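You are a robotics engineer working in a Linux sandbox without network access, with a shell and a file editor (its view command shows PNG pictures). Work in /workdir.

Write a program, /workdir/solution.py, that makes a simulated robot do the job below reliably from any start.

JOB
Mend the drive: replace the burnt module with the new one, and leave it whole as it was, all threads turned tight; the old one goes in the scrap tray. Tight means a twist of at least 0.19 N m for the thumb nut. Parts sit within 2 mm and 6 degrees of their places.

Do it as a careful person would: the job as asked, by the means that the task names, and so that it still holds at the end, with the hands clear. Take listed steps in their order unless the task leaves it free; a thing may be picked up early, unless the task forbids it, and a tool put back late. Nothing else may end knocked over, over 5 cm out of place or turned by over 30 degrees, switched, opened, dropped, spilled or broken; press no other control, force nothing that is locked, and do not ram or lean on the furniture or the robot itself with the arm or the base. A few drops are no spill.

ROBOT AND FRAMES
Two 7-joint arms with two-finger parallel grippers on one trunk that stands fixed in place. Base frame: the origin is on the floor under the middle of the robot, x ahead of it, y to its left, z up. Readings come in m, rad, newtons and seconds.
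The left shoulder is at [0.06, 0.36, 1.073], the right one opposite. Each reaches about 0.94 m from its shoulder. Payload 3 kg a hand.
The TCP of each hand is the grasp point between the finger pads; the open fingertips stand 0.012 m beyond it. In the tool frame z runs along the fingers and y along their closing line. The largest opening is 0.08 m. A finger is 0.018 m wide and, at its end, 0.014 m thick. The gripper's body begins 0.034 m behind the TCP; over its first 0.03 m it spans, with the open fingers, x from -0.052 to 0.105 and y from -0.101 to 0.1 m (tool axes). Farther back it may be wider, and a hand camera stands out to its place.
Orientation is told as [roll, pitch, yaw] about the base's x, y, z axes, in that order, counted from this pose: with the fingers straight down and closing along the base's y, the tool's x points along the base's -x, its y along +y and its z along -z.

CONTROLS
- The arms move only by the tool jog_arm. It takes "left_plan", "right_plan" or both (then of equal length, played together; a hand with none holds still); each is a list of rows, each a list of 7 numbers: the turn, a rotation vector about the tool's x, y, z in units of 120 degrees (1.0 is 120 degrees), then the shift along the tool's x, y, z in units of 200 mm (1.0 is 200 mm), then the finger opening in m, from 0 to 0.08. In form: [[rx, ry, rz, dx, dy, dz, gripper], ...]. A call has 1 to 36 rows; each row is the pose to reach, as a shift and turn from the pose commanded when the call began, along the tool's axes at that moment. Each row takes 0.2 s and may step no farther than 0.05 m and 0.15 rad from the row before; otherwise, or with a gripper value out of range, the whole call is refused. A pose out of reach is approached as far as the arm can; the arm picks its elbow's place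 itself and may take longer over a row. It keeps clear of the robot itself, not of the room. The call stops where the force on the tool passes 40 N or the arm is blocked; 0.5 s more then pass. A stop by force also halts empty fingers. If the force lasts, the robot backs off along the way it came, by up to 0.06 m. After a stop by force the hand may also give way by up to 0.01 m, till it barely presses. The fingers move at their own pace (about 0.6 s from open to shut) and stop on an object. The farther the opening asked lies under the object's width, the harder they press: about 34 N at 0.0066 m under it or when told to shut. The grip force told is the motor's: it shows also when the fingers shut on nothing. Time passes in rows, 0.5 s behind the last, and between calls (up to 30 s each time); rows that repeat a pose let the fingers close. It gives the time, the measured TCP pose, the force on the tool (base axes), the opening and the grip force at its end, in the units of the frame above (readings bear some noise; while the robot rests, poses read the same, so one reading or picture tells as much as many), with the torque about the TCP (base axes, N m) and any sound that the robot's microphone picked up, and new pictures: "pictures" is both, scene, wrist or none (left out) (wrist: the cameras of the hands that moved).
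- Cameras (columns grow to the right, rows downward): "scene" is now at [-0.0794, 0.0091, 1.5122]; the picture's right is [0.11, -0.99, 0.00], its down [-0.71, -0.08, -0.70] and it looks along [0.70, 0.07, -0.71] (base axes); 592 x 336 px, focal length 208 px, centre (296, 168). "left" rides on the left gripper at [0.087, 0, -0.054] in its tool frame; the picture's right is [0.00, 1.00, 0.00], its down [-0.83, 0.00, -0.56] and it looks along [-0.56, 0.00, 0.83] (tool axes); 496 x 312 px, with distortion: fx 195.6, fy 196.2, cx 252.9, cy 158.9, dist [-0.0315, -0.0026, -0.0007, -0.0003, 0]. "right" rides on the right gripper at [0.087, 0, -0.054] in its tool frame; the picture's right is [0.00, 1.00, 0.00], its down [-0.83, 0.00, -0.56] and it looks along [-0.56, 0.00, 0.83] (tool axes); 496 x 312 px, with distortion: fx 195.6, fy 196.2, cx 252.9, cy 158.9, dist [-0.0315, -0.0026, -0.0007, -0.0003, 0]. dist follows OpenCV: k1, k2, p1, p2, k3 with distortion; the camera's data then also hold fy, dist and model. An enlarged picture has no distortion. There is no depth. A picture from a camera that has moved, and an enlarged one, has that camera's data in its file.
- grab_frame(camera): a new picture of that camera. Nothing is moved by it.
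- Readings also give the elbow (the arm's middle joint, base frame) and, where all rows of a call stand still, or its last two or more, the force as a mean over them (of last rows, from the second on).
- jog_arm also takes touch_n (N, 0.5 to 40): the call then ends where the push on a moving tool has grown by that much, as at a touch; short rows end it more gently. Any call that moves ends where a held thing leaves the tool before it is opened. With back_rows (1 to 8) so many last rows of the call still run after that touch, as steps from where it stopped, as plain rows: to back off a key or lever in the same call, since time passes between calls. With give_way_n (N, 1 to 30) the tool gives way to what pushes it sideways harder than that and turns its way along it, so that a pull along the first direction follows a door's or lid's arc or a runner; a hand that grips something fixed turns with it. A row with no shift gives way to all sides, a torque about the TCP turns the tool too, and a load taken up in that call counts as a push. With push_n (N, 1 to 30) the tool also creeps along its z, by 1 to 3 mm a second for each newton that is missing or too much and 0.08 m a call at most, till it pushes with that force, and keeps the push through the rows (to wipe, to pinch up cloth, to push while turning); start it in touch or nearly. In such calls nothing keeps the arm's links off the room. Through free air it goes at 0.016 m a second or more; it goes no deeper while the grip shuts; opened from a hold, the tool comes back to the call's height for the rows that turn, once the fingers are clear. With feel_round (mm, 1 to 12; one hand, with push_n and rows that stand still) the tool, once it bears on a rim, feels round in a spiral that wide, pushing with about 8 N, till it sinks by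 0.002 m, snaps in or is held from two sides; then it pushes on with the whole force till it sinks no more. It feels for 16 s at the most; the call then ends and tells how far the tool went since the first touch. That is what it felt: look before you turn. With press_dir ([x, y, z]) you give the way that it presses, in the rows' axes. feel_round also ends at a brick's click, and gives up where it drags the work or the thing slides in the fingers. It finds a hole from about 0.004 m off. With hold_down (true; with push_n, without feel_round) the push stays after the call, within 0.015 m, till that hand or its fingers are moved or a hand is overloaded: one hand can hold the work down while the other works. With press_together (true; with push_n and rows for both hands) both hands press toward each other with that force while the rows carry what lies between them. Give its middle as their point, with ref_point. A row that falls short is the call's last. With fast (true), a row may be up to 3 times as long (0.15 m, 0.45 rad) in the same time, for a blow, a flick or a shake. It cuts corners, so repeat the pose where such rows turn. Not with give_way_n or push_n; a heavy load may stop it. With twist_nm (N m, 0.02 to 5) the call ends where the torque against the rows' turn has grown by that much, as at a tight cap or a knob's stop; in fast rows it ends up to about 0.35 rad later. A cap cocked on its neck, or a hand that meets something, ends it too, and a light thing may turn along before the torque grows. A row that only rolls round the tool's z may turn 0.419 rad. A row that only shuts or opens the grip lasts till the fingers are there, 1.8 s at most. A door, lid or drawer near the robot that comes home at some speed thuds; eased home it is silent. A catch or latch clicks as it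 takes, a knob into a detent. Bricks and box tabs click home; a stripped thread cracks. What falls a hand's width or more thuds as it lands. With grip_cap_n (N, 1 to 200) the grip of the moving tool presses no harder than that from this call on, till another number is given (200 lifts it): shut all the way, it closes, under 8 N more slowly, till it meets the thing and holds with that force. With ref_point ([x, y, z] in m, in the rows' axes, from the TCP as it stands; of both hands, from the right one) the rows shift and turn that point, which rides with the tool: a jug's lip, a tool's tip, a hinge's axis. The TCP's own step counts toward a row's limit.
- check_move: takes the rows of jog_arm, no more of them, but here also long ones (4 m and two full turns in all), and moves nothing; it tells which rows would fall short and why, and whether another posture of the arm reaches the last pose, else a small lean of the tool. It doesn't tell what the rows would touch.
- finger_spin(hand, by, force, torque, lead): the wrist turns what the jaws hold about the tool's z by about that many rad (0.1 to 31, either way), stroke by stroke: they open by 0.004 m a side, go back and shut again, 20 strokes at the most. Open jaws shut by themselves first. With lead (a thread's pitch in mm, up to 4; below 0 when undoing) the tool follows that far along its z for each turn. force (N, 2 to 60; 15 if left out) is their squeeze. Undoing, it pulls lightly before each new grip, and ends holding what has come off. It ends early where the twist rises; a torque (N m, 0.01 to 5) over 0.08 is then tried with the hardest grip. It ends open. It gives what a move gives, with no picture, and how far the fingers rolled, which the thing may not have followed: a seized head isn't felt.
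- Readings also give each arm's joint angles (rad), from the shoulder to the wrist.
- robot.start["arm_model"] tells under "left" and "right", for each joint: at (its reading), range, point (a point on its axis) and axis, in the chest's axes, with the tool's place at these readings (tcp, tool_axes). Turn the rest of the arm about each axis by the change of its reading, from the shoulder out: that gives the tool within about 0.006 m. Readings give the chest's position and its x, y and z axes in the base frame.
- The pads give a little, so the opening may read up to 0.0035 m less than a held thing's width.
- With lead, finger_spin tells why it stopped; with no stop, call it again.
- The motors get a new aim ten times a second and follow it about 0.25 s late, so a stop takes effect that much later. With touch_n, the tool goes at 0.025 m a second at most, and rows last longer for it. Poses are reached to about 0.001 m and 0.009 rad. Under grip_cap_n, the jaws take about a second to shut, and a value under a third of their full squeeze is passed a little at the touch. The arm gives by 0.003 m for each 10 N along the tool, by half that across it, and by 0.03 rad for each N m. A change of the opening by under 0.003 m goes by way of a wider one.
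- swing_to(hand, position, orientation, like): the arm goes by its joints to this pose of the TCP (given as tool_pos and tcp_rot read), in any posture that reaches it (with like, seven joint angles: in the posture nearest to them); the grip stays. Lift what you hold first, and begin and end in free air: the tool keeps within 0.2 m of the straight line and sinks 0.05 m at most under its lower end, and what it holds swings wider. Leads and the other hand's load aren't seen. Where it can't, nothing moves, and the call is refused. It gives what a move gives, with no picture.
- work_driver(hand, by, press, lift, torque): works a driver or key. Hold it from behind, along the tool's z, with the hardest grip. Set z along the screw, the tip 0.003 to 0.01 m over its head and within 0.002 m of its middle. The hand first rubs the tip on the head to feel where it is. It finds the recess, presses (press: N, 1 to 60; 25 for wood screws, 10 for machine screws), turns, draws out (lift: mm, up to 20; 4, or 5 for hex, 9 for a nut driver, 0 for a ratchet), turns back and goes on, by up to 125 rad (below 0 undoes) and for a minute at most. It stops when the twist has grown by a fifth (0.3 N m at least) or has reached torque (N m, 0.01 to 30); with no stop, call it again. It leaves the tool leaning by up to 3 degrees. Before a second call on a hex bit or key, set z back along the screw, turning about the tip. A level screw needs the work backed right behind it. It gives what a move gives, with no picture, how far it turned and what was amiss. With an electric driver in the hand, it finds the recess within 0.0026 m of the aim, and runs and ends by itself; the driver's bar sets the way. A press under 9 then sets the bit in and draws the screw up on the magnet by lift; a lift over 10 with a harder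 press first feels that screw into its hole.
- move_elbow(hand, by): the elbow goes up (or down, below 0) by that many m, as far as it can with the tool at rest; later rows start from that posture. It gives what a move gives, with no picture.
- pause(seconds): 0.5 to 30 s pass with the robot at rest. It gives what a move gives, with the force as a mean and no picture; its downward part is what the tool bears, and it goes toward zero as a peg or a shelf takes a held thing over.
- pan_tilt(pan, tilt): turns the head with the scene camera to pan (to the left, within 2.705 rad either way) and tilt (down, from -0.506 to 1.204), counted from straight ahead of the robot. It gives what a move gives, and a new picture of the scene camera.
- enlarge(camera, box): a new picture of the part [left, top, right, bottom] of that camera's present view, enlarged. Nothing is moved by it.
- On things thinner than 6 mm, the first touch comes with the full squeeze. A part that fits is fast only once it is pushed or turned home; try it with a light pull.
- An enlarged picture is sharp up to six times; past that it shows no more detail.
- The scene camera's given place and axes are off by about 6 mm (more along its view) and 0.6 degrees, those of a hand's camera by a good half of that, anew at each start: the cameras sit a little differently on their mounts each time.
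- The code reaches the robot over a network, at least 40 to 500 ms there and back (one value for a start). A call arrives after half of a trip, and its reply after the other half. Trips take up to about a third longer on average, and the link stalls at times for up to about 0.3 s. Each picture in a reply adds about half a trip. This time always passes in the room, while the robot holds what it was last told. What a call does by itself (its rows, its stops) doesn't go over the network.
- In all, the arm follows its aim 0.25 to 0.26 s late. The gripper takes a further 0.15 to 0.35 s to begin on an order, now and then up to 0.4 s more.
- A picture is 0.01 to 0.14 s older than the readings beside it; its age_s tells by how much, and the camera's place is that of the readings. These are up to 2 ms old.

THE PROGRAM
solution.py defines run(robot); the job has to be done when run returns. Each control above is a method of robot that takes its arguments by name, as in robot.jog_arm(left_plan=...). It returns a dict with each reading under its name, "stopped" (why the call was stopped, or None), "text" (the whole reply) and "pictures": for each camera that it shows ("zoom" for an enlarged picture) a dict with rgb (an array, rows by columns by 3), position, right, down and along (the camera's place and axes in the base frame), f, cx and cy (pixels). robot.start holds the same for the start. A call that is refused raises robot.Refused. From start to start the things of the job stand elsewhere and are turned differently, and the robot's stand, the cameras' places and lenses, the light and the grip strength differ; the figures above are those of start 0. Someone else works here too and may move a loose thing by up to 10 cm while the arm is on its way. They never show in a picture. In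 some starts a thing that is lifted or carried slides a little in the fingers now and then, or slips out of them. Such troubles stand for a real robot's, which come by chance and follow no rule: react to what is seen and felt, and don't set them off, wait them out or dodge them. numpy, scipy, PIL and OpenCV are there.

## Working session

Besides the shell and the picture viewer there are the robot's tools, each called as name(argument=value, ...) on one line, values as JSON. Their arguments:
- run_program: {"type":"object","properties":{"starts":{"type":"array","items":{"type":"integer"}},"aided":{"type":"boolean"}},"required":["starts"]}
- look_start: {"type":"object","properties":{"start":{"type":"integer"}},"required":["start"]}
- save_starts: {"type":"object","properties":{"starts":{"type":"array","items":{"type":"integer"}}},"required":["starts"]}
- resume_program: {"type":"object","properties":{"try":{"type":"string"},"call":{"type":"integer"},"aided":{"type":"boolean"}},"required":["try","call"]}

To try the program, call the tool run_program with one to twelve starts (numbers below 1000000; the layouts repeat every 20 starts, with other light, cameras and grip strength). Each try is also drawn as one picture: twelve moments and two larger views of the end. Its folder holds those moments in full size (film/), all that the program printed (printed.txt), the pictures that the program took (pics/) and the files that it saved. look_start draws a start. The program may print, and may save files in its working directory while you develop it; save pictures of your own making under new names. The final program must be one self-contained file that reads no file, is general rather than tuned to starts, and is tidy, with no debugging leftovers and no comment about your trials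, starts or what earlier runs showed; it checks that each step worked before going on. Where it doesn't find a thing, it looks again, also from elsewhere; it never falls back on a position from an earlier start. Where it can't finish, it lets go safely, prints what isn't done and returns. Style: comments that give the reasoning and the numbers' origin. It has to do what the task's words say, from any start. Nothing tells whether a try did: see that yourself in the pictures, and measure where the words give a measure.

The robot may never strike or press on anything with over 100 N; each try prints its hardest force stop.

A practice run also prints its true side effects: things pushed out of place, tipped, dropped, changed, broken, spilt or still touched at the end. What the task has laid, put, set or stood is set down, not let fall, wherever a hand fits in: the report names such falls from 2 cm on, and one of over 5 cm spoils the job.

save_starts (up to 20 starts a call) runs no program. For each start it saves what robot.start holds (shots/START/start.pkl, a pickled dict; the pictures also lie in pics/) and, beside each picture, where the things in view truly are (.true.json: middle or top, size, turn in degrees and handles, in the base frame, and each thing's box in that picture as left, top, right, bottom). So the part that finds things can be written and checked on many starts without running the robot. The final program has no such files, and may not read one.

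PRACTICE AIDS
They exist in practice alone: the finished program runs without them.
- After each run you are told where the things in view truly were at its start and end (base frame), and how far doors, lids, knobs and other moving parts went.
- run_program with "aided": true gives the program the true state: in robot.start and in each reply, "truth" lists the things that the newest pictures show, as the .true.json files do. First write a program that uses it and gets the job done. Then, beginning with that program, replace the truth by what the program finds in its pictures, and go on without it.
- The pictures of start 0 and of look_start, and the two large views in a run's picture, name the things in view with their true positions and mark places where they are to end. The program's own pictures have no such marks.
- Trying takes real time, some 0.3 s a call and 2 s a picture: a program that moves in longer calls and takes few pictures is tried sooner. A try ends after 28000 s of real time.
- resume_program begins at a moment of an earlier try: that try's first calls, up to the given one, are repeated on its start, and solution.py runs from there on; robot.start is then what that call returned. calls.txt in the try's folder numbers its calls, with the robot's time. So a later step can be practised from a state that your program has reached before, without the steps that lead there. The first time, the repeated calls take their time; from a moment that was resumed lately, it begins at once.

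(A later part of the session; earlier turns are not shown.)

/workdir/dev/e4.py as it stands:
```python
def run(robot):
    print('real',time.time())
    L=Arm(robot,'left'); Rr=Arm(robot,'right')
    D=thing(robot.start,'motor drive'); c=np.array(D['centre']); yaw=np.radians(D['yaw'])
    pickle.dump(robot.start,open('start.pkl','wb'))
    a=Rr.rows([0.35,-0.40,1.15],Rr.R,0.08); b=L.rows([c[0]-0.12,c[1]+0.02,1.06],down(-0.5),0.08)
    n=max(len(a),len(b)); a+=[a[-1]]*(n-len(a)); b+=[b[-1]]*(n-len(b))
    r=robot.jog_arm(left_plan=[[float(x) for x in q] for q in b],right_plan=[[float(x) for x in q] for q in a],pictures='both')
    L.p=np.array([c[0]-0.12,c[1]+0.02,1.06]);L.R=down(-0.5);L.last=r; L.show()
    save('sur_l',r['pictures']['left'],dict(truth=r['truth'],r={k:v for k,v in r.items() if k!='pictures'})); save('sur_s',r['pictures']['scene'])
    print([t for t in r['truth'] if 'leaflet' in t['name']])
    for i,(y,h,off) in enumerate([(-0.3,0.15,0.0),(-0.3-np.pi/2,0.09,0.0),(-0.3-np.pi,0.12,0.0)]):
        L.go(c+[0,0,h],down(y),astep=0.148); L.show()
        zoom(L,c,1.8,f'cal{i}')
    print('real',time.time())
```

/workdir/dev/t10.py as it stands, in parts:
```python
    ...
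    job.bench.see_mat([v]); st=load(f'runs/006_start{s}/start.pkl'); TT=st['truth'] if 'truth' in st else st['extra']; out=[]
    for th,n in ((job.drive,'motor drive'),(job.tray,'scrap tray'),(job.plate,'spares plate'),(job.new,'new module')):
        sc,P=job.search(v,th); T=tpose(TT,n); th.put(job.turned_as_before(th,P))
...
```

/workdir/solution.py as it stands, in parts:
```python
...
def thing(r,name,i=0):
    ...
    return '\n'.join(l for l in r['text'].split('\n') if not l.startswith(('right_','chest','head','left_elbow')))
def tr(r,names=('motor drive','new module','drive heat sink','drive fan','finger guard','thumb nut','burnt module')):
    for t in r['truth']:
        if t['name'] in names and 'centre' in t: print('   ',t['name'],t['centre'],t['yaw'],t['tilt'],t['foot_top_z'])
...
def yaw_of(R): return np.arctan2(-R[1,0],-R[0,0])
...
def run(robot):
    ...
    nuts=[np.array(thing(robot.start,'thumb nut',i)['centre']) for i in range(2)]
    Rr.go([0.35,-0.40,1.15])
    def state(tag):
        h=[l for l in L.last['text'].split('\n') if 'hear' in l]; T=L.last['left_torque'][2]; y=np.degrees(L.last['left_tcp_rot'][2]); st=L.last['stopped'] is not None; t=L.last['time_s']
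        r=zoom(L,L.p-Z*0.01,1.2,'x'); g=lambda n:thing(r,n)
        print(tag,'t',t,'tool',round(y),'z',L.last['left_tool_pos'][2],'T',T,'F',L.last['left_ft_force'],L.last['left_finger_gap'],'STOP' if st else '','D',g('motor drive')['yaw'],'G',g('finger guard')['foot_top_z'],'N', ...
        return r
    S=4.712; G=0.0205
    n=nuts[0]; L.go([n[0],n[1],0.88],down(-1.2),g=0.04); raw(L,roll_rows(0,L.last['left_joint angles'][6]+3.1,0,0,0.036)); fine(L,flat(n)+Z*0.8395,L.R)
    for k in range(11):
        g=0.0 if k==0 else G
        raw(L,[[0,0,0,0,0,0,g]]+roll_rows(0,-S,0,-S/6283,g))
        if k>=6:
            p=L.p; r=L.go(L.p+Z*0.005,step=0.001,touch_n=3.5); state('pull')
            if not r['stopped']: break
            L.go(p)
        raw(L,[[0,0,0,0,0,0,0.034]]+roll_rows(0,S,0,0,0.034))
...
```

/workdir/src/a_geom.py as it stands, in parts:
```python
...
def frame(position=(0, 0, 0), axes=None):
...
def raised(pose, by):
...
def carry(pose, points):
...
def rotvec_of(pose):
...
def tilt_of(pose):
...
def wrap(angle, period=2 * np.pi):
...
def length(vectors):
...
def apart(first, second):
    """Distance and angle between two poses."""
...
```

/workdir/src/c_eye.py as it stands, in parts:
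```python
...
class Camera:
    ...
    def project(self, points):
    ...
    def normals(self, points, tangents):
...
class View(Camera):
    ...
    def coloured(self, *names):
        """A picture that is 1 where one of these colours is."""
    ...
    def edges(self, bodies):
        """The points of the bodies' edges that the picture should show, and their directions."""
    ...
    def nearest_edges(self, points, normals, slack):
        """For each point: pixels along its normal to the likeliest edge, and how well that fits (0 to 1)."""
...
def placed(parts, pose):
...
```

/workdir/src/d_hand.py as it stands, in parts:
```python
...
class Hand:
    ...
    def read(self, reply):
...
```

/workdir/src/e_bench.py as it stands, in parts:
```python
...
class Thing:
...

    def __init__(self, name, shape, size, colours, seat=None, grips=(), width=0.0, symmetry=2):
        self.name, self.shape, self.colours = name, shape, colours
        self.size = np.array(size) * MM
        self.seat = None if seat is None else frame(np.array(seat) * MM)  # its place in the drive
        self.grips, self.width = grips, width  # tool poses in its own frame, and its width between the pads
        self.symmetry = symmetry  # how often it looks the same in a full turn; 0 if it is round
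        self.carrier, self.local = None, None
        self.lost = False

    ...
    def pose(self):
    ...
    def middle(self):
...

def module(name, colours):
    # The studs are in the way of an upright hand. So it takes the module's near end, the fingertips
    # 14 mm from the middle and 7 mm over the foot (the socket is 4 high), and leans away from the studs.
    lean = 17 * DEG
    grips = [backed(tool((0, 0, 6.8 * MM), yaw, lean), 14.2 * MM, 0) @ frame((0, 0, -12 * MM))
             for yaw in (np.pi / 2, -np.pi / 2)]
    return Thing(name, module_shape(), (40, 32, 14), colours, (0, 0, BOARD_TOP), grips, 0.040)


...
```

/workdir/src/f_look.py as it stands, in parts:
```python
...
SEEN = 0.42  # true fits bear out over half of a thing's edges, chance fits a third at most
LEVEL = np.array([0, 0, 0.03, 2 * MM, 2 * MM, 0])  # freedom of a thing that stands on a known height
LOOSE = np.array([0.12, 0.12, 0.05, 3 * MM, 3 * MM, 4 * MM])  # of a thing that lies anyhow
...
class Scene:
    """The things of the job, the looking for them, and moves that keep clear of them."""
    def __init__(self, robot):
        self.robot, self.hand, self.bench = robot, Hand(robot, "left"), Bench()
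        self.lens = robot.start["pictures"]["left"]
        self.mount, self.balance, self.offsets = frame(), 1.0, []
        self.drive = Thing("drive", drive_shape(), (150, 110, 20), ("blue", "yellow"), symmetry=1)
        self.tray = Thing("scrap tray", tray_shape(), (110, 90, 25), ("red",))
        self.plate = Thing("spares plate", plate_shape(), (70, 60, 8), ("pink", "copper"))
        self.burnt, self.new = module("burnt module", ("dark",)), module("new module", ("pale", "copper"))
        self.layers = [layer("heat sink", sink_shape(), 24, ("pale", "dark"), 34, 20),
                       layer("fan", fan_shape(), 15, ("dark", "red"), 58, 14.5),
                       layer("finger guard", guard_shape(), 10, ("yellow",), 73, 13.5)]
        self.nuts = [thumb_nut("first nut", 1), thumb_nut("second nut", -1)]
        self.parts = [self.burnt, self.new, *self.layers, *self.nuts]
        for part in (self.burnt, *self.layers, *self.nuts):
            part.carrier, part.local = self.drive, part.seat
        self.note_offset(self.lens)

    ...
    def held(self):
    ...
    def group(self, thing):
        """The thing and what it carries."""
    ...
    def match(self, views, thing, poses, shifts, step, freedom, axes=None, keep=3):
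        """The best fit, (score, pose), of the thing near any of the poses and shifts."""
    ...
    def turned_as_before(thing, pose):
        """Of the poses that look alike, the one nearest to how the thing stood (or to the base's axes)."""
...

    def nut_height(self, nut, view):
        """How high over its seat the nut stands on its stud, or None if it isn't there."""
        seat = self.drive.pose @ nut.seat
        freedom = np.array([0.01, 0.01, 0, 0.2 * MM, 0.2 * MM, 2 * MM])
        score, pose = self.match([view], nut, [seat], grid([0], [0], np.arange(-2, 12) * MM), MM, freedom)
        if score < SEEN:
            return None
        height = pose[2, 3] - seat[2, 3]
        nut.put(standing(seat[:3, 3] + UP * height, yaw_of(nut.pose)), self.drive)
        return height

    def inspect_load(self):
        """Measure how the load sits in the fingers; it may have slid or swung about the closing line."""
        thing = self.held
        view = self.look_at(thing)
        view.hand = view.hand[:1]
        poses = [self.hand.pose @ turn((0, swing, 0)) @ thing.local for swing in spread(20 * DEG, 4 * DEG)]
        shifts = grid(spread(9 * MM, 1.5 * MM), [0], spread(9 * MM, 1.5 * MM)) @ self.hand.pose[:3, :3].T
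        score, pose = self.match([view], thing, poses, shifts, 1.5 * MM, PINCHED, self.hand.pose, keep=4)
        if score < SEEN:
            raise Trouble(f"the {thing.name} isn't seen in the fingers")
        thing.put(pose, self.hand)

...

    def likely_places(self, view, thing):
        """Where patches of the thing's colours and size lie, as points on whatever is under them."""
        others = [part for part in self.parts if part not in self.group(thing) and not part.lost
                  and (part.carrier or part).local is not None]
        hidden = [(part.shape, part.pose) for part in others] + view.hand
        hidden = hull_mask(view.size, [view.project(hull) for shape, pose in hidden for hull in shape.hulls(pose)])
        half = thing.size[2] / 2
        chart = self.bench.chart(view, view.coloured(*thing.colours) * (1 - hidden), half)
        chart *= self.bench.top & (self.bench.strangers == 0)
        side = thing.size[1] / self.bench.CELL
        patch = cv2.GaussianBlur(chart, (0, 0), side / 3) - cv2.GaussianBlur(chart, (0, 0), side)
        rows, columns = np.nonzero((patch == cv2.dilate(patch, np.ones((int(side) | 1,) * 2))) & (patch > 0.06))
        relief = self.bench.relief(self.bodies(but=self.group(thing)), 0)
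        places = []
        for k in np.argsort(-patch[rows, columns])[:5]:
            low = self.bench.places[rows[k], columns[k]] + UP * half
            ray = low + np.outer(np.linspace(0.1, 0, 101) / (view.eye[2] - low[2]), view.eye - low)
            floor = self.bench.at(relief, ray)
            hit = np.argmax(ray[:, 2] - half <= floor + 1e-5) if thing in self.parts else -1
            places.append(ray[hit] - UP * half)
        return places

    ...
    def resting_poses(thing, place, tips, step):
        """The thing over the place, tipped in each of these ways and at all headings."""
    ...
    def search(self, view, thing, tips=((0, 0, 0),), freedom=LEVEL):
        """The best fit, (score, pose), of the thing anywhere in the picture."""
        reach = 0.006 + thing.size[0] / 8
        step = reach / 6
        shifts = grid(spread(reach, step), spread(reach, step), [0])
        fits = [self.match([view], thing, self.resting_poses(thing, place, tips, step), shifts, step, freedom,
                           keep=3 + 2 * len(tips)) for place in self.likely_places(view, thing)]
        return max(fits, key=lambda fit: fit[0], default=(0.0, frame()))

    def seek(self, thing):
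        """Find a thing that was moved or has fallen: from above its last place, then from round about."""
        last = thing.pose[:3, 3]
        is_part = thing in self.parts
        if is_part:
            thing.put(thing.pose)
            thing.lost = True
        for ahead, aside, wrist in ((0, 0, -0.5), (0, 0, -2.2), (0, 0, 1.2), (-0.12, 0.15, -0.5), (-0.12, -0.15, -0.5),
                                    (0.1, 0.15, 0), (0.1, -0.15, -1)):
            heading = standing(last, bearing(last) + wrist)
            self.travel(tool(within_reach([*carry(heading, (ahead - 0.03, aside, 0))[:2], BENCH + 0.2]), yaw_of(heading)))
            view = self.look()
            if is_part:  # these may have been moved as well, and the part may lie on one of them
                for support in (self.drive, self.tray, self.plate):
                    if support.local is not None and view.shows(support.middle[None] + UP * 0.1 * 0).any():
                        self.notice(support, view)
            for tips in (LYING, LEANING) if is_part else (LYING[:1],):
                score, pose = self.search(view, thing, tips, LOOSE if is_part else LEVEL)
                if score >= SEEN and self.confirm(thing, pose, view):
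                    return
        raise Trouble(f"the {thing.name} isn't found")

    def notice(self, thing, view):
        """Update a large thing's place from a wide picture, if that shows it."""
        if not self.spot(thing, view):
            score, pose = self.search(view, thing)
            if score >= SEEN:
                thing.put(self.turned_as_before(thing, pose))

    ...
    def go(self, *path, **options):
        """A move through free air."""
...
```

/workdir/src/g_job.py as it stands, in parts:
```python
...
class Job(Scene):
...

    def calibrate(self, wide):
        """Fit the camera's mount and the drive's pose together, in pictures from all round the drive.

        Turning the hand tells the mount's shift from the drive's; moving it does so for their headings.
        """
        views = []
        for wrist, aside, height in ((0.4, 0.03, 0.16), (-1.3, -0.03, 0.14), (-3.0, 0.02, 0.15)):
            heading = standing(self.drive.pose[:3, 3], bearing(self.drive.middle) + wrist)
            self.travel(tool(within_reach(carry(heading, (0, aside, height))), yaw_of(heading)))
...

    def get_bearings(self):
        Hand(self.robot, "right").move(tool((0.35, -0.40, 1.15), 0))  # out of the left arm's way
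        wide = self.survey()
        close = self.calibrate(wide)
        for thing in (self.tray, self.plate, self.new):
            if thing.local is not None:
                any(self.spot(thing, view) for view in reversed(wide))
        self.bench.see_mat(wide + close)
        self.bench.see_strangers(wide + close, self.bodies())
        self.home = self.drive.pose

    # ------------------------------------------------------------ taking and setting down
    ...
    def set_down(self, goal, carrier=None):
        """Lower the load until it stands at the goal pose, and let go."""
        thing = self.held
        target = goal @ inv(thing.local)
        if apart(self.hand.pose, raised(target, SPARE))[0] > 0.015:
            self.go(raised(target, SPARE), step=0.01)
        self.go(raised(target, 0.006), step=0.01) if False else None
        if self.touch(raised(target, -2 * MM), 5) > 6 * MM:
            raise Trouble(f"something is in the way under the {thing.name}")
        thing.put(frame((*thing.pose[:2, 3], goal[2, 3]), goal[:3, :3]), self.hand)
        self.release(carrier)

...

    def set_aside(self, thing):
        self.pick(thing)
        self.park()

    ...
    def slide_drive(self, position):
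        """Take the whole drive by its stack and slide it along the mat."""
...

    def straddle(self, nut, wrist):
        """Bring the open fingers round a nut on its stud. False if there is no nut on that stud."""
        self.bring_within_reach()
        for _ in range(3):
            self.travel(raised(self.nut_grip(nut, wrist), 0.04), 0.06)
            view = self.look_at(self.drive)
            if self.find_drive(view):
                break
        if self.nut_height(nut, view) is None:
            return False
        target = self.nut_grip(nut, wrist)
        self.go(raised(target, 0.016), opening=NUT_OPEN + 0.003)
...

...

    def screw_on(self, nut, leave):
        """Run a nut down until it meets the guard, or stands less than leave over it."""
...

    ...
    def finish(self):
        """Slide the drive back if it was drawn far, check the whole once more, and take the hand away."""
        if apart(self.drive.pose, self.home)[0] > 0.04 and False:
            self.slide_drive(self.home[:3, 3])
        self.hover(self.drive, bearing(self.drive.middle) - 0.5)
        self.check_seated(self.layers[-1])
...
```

View /workdir/v/a.png

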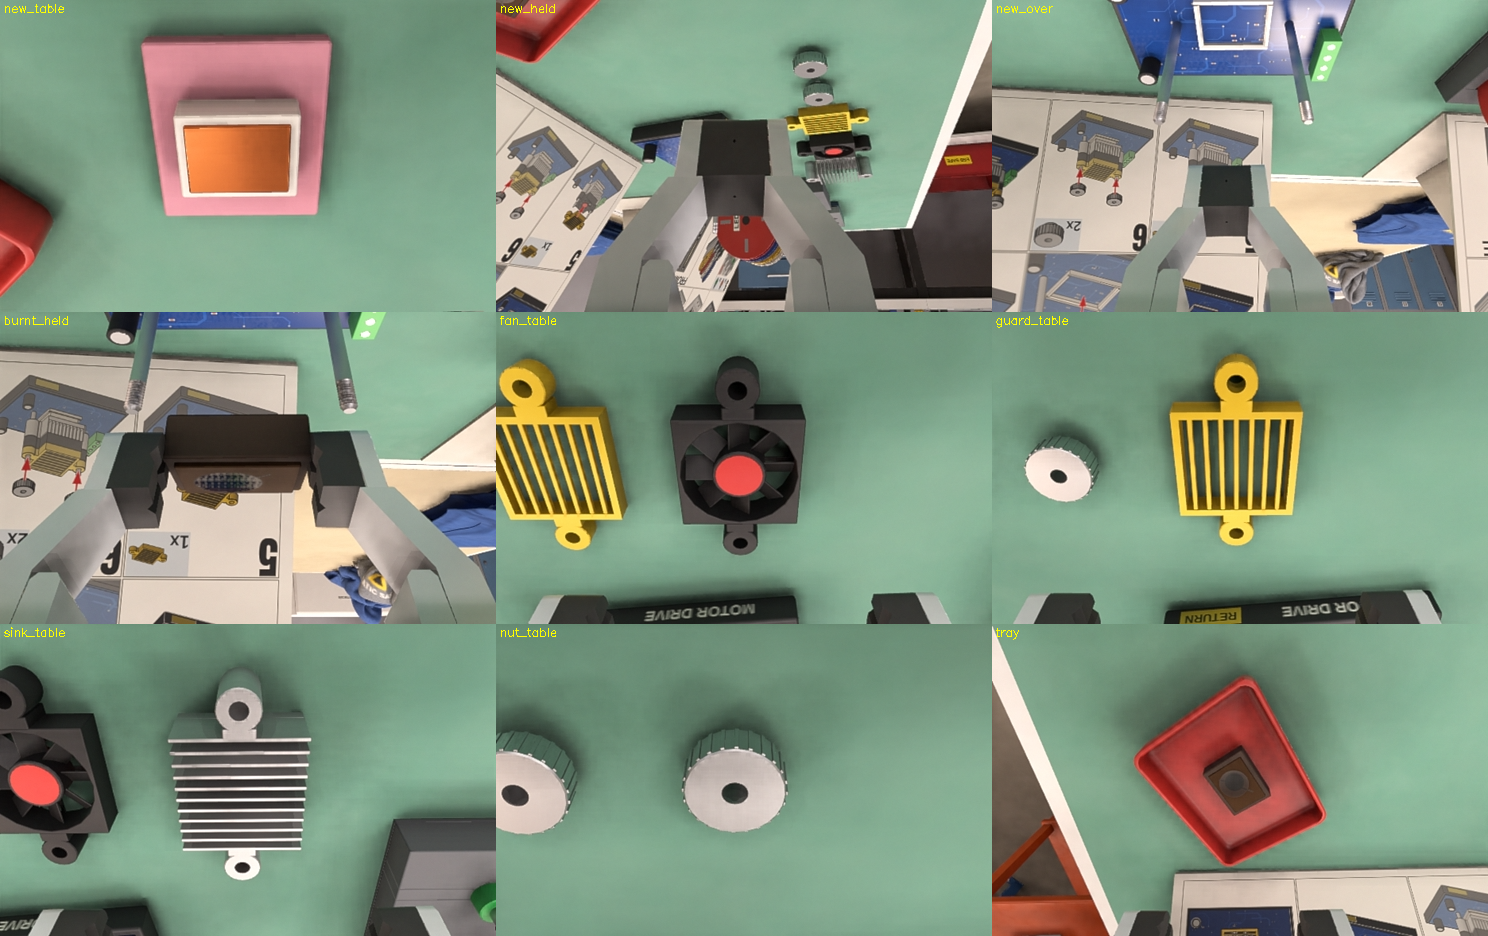

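```bash
cd /workdir; python - <<'E'
import re
def sub(f,a,b,n=1):
    s=open(f).read(); assert s.count(a)>=1,(f,a); open(f,'w').write(s.replace(a,b) if n==0 else s.replace(a,b,n))
sub('src/e_bench.py','''    def __init__(self, name, shape, size, colours, seat=None, grips=(), width=0.0, symmetry=2):
        self.name, self.shape, self.colours = name, shape, colours
''','''    def __init__(self, name, shape, size, colours, seat=None, grips=(), width=0.0, symmetry=2, sides=()):
        self.name, self.shape = name, shape
        self.top_colours, self.colours = colours, colours + sides
''')
sub('src/e_bench.py','def module(name, colours):','def module(name, colours, sides=()):')
sub('src/e_bench.py','grips, 0.040)','grips, 0.040, sides=sides)')
sub('src/f_look.py','module("new module", ("pale", "copper"))','module("new module", ("copper",), ("pale",))')
sub('src/f_look.py','def likely_places(self, view, thing):','def likely_places(self, view, thing, colours):')
sub('src/f_look.py','view.coloured(*thing.colours) * (1 - hidden), half)','view.coloured(*colours) * (1 - hidden), half)')
sub('src/f_look.py','''        fits = [self.match([view], thing, self.resting_poses(thing, place, tips, step), shifts, step, freedom,
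                           keep=3 + 2 * len(tips)) for place in self.likely_places(view, thing)]''','''        places = self.likely_places(view, thing, thing.top_colours if len(tips) == 1 else thing.colours)
        fits = [self.match([view], thing, self.resting_poses(thing, place, tips, step), shifts, step, freedom,
                           keep=1 + 2 * len(tips)) for place in places]''')
sub('src/f_look.py','support.middle[None] + UP * 0.1 * 0','support.middle[None]')
sub('src/f_look.py','''        self.mount, self.balance, self.offsets = frame(), 1.0, []
''','''        self.mount, self.balance, self.offsets = frame(), 1.0, []
        self.grasped = 0.0  # the fingers' gap when they took their load
''')
sub('src/g_job.py','''        self.go(raised(target, 0.006), step=0.01) if False else None
''','')
sub('src/g_job.py','''        """Slide the drive back if it was drawn far, check the whole once more, and take the hand away."""
        if apart(self.drive.pose, self.home)[0] > 0.04 and False:
            self.slide_drive(self.home[:3, 3])
''','''        """Check the whole once more."""
''')
sub('src/g_job.py','''        self.home = self.drive.pose
''','')
E
cat > dev/hook.py <<'E'


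# ================================================================ DEV HOOK
import builtins, time as _time, pickle as _pickle, traceback as _tb
_log = open('log.txt', 'w'); _S = dict(t=0.0, n=0, truth={}, depth=0, pic=0)
def L(*a): builtins.print('%6.1f #%d' % (_S['t'], _S['n']), '  ' * _S['depth'] + ' '.join(str(x) for x in a), file=_log, flush=True)
def print(*a): L('PRINT', *a); builtins.print(*a)
def _p(pose): return '(%.1f %.1f %.1f y%.1f t%.1f)' % (*(pose[:3, 3] * 1e3), yaw_of(pose) / DEG, min(tilt_of(pose), np.pi - tilt_of(pose)) / DEG if False else tilt_of(pose) / DEG)
_NAMES = {'drive': 'motor drive', 'heat sink': 'drive heat sink', 'fan': 'drive fan', 'first nut': 'thumb nut', 'second nut': 'thumb nut'}
def _err(thing, pose):
    T = _S['truth'].get(_NAMES.get(thing.name, thing.name))
    if not T: return ''
    mid = carry(pose, UP * (0.047 if thing.name == 'drive' else thing.size[2] / 2))
    t = min(T, key=lambda t: length(mid - t['centre']))
    return 'ERR %s y%.1f tilt %s' % (np.round((mid - t['centre']) * 1e3, 1), wrap(yaw_of(pose) - t['yaw'] * DEG, 2 * np.pi / (thing.symmetry or 8)) / DEG, t['tilt'])
class _Robot:
    def __init__(s, robot): s._r = robot; s.start = robot.start; s.Refused = robot.Refused
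    def __getattr__(s, name):
        def call(**kw):
            r = getattr(s._r, name)(**kw); _S['n'] += 1; _S['t'] = r.get('time_s', _S['t']); _S['last'] = r
            if r.get('truth') and r.get('pictures'):
                T = r['truth']; T = T['things'] if isinstance(T, dict) else T; _S['truth'] = {}
                for t in T:
                    if 'centre' in t: _S['truth'].setdefault(t['name'], []).append(t)
            if name == 'jog_arm' and 'left_plan' in kw:
                q = kw['left_plan']; snd = [l for l in r['text'].split('\n') if 'sound' in l or 'hear' in l]
                L('jog n%d' % len(q), 'rz%.2f' % (q[-1][2] * 120 * DEG), 'd', np.round(np.array(q[-1][3:6]) * 200, 1), 'g%.1f' % (q[-1][6] * 1e3), {k: round(v, 3) for k, v in kw.items() if k != 'left_plan'} or '',
                  '->', np.round(np.array(r['left_tool_pos']) * 1e3, 1), 'j7 %.2f' % r['left_joint angles'][6], 'gap %.1f' % (r['left_finger_gap'] * 1e3), 'F', r['left_ft_force'], 'Tz', r['left_torque'][2], ('STOP ' + r['stopped'][:70]) if r['stopped'] else '', snd or '')
            return r
        return call
def _draw(view, bodies, name):
    im = cv2.resize(np.uint8(np.clip(view.rgb * 255, 0, 255))[:, :, ::-1], None, fx=1.5, fy=1.5, interpolation=cv2.INTER_CUBIC)
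    P, T = view.edges(bodies)
    if len(P) > 2:
        o, f = view.nearest_edges(P, view.normals(P, T), 0.3 * MM)
        for (u, v), w in zip((view.project(P) + 0.5) * 1.5 - 0.5, f):
            cv2.circle(im, (int(u * 16), int(v * 16)), 12, (0, 255, 0) if w > 0.4 else (255, 0, 255), -1, cv2.LINE_AA, 4)
    cv2.imwrite(name + '.jpg', im, [cv2.IMWRITE_JPEG_QUALITY, 88])
def _wrap(cls, name):
    f = getattr(cls, name)
    def g(self, *a, **k):
        L('>', name, *[x.name for x in a if isinstance(x, Thing)]); _S['depth'] += 1; t = _time.process_time()
        try: r = f(self, *a, **k)
        except Trouble as e: L('!! TROUBLE', e); raise
        finally: _S['depth'] -= 1
        if name in ('spot', 'nut_height', 'straddle', 'confirm'): L('<', name, r, *[_p(x.pose) + ' ' + _err(x, x.pose) for x in a if isinstance(x, Thing)])
        if name == 'inspect_load':
            d = min((inv(g) @ inv(self.held.local) for g in self.held.grips), key=lambda d: length(rotvec_of(d)))
            L('< held', self.held.name, 'tool off grip', np.round(d[:3, 3] * 1e3, 1), np.round(rotvec_of(d) / DEG, 1), _err(self.held, self.held.pose))
        if name == 'calibrate': L('< mount', np.round(self.mount[:3, 3] * 1e3, 1), np.round(rotvec_of(self.mount) / DEG, 2), _p(self.drive.pose), _err(self.drive, self.drive.pose))
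        if name in ('get_bearings', 'set_aside', 'unscrew', 'scrap', 'fit', 'screw_on'):
            _pickle.dump(_state(self), open('state_%d.pkl' % _S['n'], 'wb'))
        return r
    setattr(cls, name, g)
def _state(job):
    things = [job.drive, job.tray, job.plate, *job.parts]
    who = lambda c: None if c is None else 'hand' if c is job.hand else things.index(c)
    return dict(mount=job.mount, balance=job.balance, offsets=job.offsets, grasped=job.grasped, opening=job.hand.opening, lens={k: v for k, v in job.lens.items()},
                things=[(who(t.carrier), t.local, t.lost) for t in things], mat=job.bench.mat, top=job.bench.top, strangers=job.bench.strangers)
for _n in ('survey calibrate get_bearings spot nut_height inspect_load seek confirm pick lift release set_down park scrap fit line_up check_seated '
           'slide_drive straddle unscrew start_nut screw_on tighten recover set_aside stand_up finish withdraw travel').split(): _wrap(Job, _n)
_match = Scene.match
def _m(self, views, thing, *a, **k):
    t = _time.process_time(); score, pose = _match(self, views, thing, *a, **k); _S['pic'] += 1
    name = 'm%03d_%d_%s' % (_S['pic'], _S['n'], thing.name.replace(' ', '_'))
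    L('match', name, '%.2f' % score, _p(pose), _err(thing, pose), 'cpu %.1f' % (_time.process_time() - t))
    _draw(views[0], placed([(m.shape, frame() if m is thing else m.local) for m in self.group(thing)], pose), name)
    return score, pose
Scene.match = _m
_run = run
def run(robot):
    try: _run(_Robot(robot))
    except Exception: L(_tb.format_exc()); builtins.print('CRASH', _tb.format_exc()[-600:])
E
cat > build.sh <<'E'
#!/bin/bash
# build.sh [extra files]: joins the sources into solution.py
cd /workdir; cat src/*.py "$@" > solution.py; python -m py_compile solution.py && wc -l solution.py
E
chmod +x build.sh; ./build.sh dev/hook.py; python -m pyflakes solution.py 2>&1 | head; timeout 550 python dev/t10.py
```

```text
1662 solution.py
python3.13: No module named pyflakes
0 [0.67 0.18] -45 motor 0.61  2.6   0.9 | scrap 0.47  2.2   0.5 | spare 0.72  4.2   0.2 | new m 0.73  4.3   1.1 11.6s
2 [0.61 0.21] -44 motor 0.54  1.3   1.4 | scrap 0.53 12.0  -1.0 | spare 0.58  8.7   0.8 | new m 0.64  8.4   1.0 11.7s
3 [0.59 0.15] -44 motor 0.54  2.1   1.3 | scrap 0.57  4.3   0.8 | spare 0.67  6.4   0.6 | new m 0.58  7.0   1.4 11.5s
4 [0.6  0.19] -46 motor 0.54  2.7  -0.3 | scrap 0.57  6.8   1.2 | spare 0.61  3.0  -0.1 | new m 0.54  2.6   0.9 11.5s
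5 [0.63 0.14] -45 motor 0.53  4.0   0.0 | scrap 0.54  3.7   0.3 | spare 0.63  3.2  -0.0 | new m 0.50  3.8   1.6 11.6s
6 [0.61 0.07] -46 motor 0.43  8.5  -2.8 | scrap 0.53 12.5  -1.1 | spare 0.60  9.9  -0.3 | new m 0.52  7.9   1.5 12.1s
8 [0.6  0.04] -45 motor 0.51  2.9   0.8 | scrap 0.53  7.0   1.5 | spare 0.60  4.0   0.9 | new m 0.51  4.6   1.8 11.4s
9 [0.59 0.16] -45 motor 0.52  3.3   0.4 | scrap 0.46  4.2  -0.2 | spare 0.67  3.8  -0.6 | new m 0.59  4.3   0.0 12.5s
14 [0.61 0.11] -45 motor 0.58  5.4   0.8 | scrap 0.56 10.0  -1.0 | spare 0.53  7.0   0.8 | new m 0.59  6.7   1.7 11.9s
15 [0.61 0.08] -45 motor 0.59  4.2   0.2 | scrap 0.59  5.0   0.0 | spare 0.73  3.5  -0.7 | new m 0.63  4.0   1.1 11.5s
17 [0.63 0.08] -45 motor 0.49  2.3  -1.0 | scrap 0.57  2.0  -1.2 | spare 0.61  1.6  -0.6 | new m 0.38  4.3   1.3 11.4s
19 [0.6  0.01] -45 motor 0.56  0.9   0.7 | scrap 0.59  2.9   0.3 | spare 0.80  1.1   0.5 | new m 0.64  1.6   1.7 17.8s
```

```bash
cd /workdir; python - <<'E'
def sub(f,a,b,n=1):
    s=open(f).read(); assert s.count(a)>=1,(f,a); open(f,'w').write(s.replace(a,b) if n==0 else s.replace(a,b,n))
sub('src/f_look.py','''LEVEL = np''','''GLIMPSED = 0.3  # enough for a find from afar, which a closer look checks
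LEVEL = np''')
sub('src/f_look.py','if score >= SEEN and self.confirm','if score >= GLIMPSED and self.confirm')
sub('src/g_job.py','''                if score >= SEEN:
                    thing.put(self.turned_as_before(thing, pose))''','''                if score >= GLIMPSED:
                    thing.put(self.turned_as_before(thing, pose))''')
E
cat > ed.py <<'E'
def sub(f,a,b,n=1):
    f='/workdir/src/'+f if '/' not in f else f
    s=open(f).read(); assert s.count(a)>=1,(f,a); assert n==0 or s.count(a)==1,('many',f,a); open(f,'w').write(s.replace(a,b))
E
./build.sh dev/hook.py
```

```text
1663 solution.py
```

run_program(starts=[3,5,6,0], aided=true)

```text
start 3: the program ran to its end; ended at 117 s after 47 calls; force stops 0; side effects: wj drive nut1 is still touched; picture: runs/025_start3/film.png
truly, at the start (base frame, m): motor drive middle [0.768, 0.138, 0.787], turned -129.0 degrees; new module middle [0.445, 0.008, 0.755], turned -60.0 degrees; drive heat sink middle [0.768, 0.138, 0.786], turned -129.0 degrees; drive fan middle [0.768, 0.138, 0.805], turned -129.0 degrees; finger guard middle [0.768, 0.138, 0.818], turned -129.0 degrees; thumb nut middle [0.791, 0.166, 0.83], turned -129.0 degrees; thumb nut middle [0.746, 0.11, 0.83], turned -129.0 degrees; scrap tray top [0.558, -0.093, 0.744], turned 166.0 degrees; scrap tray middle [0.558, -0.093, 0.752], turned 166.0 degrees; spares plate middle [0.445, 0.008, 0.744], turned -150.0 degrees; motor drive leaflet middle [0.798, -0.119, 0.873], turned -135.0 degrees
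truly, at the end (base frame, m): motor drive middle [0.768, 0.138, 0.787], turned -129.0 degrees; new module middle [0.445, 0.008, 0.755], turned -60.0 degrees; drive heat sink middle [0.768, 0.138, 0.786], turned -129.0 degrees; drive fan middle [0.768, 0.138, 0.805], turned -129.0 degrees; finger guard middle [0.768, 0.138, 0.818], turned -129.0 degrees; thumb nut middle [0.79, 0.166, 0.83], turned -129.0 degrees; thumb nut middle [0.741, 0.107, 0.856], turned -119.0 degrees; scrap tray top [0.558, -0.093, 0.744], turned 166.0 degrees; motor drive leaflet middle [0.798, -0.119, 0.873], turned -135.0 degrees; mini reel middle [0.919, 0.285, 0.793], turned -135.0 degrees; mini reel middle [0.943, 0.309, 0.793], turned -135.0 degrees; scrap tray middle [0.558, -0.093, 0.752], turned 166.0 degrees; placer nozzle middle [0.868, 0.371, 0.769], turned -135.0 degrees; reel stand middle [0.933, 0.343, 0.751], turned -135.0 degrees; mini reel middle [0.967, 0.333, 0.793], turned -135.0 degrees; spares plate middle [0.445, 0.008, 0.744], turned -150.0 degrees
Stopped, as row 1 steps farther than a row can; nothing moved. Not done: take the first nut off; take the second nut off; lift the finger guard off; lift the fan off; lift the heat sink off; scrap the burnt module; fit the new module; fit the heat sink; fit the fan; fit the finger guard; screw the first nut on; screw the second nut on; tighten the second nut; tighten the first nut; tighten the second nut; check the drive
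The hand can't be taken clear.

start 5: the program ran to its end; ended at 644 s after 343 calls; force stops 0; side effects: none; picture: runs/025_start5/film.png
truly, at the start (base frame, m): motor drive middle [0.745, 0.137, 0.787], turned -90.0 degrees; new module middle [0.505, -0.022, 0.755], turned -41.0 degrees; drive heat sink middle [0.745, 0.137, 0.786], turned -90.0 degrees; drive fan middle [0.745, 0.137, 0.805], turned -90.0 degrees; finger guard middle [0.745, 0.137, 0.818], turned -90.0 degrees; thumb nut middle [0.745, 0.173, 0.83], turned -90.0 degrees; thumb nut middle [0.745, 0.101, 0.83], turned -90.0 degrees; scrap tray top [0.601, -0.12, 0.744], turned -135.0 degrees; scrap tray middle [0.601, -0.12, 0.752], turned -135.0 degrees; spares plate middle [0.505, -0.022, 0.744], turned -131.0 degrees; motor drive leaflet middle [0.874, -0.086, 0.873], turned -134.0 degrees
truly, at the end (base frame, m): motor drive middle [0.743, 0.139, 0.787], turned -90.0 degrees; new module middle [0.642, 0.227, 0.747], turned -42.0 degrees; drive heat sink middle [0.62, 0.029, 0.752], turned -90.0 degrees; drive fan middle [0.801, 0.28, 0.747], turned -90.0 degrees; finger guard middle [0.612, 0.139, 0.745], turned -89.0 degrees; thumb nut middle [0.72, 0.27, 0.747], turned 44.0 degrees; thumb nut middle [0.7, 0.0, 0.747], turned 45.0 degrees; burnt module middle [0.597, -0.118, 0.751], turned -120.0 degrees; scrap tray top [0.599, -0.117, 0.744], turned -135.0 degrees; spares plate middle [0.505, -0.022, 0.744], turned -131.0 degrees
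something is in the way under the burnt module; trying again
something is in the way under the burnt module; trying again
the new module has slid in the fingers; trying again
the new module has slid in the fingers; trying again
the new module has slid in the fingers; trying again
the new module has slid in the fingers; trying again
the new module has slid in the fingers; trying again
the new module has slid in the fingers
Stopped, as the new module has slid in the fingers. Not done: fit the new module; fit the heat sink; fit the fan; fit the finger guard; screw the first nut on; screw the second nut on; tighten the second nut; tighten the first nut; tighten the second nut; check the drive

start 6: the program ran to its end; ended at 381 s after 175 calls; force stops 0; side effects: none; picture: runs/025_start6/film.png
truly, at the start (base frame, m): motor drive middle [0.667, 0.054, 0.787], turned -160.0 degrees; new module middle [0.523, -0.071, 0.755], turned -32.0 degrees; drive heat sink middle [0.667, 0.054, 0.786], turned -160.0 degrees; drive fan middle [0.667, 0.054, 0.805], turned -160.0 degrees; finger guard middle [0.667, 0.054, 0.818], turned -160.0 degrees; thumb nut middle [0.701, 0.066, 0.83], turned -160.0 degrees; thumb nut middle [0.633, 0.041, 0.83], turned -160.0 degrees; scrap tray top [0.601, -0.191, 0.744], turned -135.0 degrees; scrap tray middle [0.601, -0.191, 0.752], turned -135.0 degrees; spares plate middle [0.523, -0.071, 0.744], turned -122.0 degrees; motor drive leaflet middle [0.88, -0.172, 0.873], turned -137.0 degrees
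truly, at the end (base frame, m): motor drive middle [0.667, 0.055, 0.787], turned -159.0 degrees; new module middle [0.523, -0.071, 0.755], turned -32.0 degrees; drive heat sink middle [0.616, 0.191, 0.752], turned -158.0 degrees; drive fan middle [0.518, 0.039, 0.747], turned -159.0 degrees; finger guard middle [0.721, 0.199, 0.745], turned -159.0 degrees; thumb nut middle [0.779, 0.129, 0.747], turned -160.0 degrees; thumb nut middle [0.659, -0.071, 0.747], turned 65.0 degrees; burnt module middle [0.666, 0.058, 0.769], turned -158.0 degrees; scrap tray top [0.601, -0.191, 0.744], turned -135.0 degrees; spares plate middle [0.523, -0.071, 0.744], turned -122.0 degrees
the burnt module slipped out of the fingers; trying again
the burnt module doesn't lie upright; trying again
the burnt module doesn't lie upright; trying again
the burnt module doesn't lie upright; trying again
the burnt module doesn't lie upright; trying again
the burnt module doesn't lie upright
Stopped, as the burnt module doesn't lie upright. Not done: scrap the burnt module; fit the new module; fit the heat sink; fit the fan; fit the finger guard; screw the first nut on; screw the second nut on; tighten the second nut; tighten the first nut; tighten the second nut; check the drive

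start 0: the program ran to its end; ended at 759 s after 412 calls; force stops 0; side effects: none; picture: runs/025_start0/film.png
truly, at the start (base frame, m): motor drive middle [0.812, 0.095, 0.787], turned -140.0 degrees; new module middle [0.564, -0.011, 0.755], turned -38.0 degrees; drive heat sink middle [0.812, 0.094, 0.786], turned -140.0 degrees; drive fan middle [0.812, 0.094, 0.805], turned -140.0 degrees; finger guard middle [0.812, 0.095, 0.818], turned -140.0 degrees; thumb nut middle [0.84, 0.118, 0.83], turned -140.0 degrees; thumb nut middle [0.785, 0.071, 0.83], turned -140.0 degrees; scrap tray top [0.672, -0.05, 0.744], turned -135.0 degrees; spares plate middle [0.564, -0.011, 0.744], turned -128.0 degrees; scrap tray middle [0.672, -0.05, 0.752], turned -135.0 degrees
truly, at the end (base frame, m): motor drive middle [0.774, 0.109, 0.787], turned -137.0 degrees; new module middle [0.774, 0.11, 0.767], turned -138.0 degrees; drive heat sink middle [0.773, 0.109, 0.786], turned -138.0 degrees; drive fan middle [0.774, 0.11, 0.805], turned -138.0 degrees; finger guard middle [0.774, 0.11, 0.818], turned -138.0 degrees; thumb nut middle [0.801, 0.134, 0.83], turned -6.0 degrees; thumb nut middle [0.748, 0.085, 0.83], turned -81.0 degrees; burnt module middle [0.672, -0.05, 0.751], turned -136.0 degrees; scrap tray top [0.672, -0.05, 0.744], turned -135.0 degrees; spares plate middle [0.564, -0.011, 0.744], turned -128.0 degrees; scrap tray middle [0.672, -0.05, 0.752], turned -135.0 degrees
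The drive is mended, both nuts are tight and the burnt module lies in the scrap tray.
```

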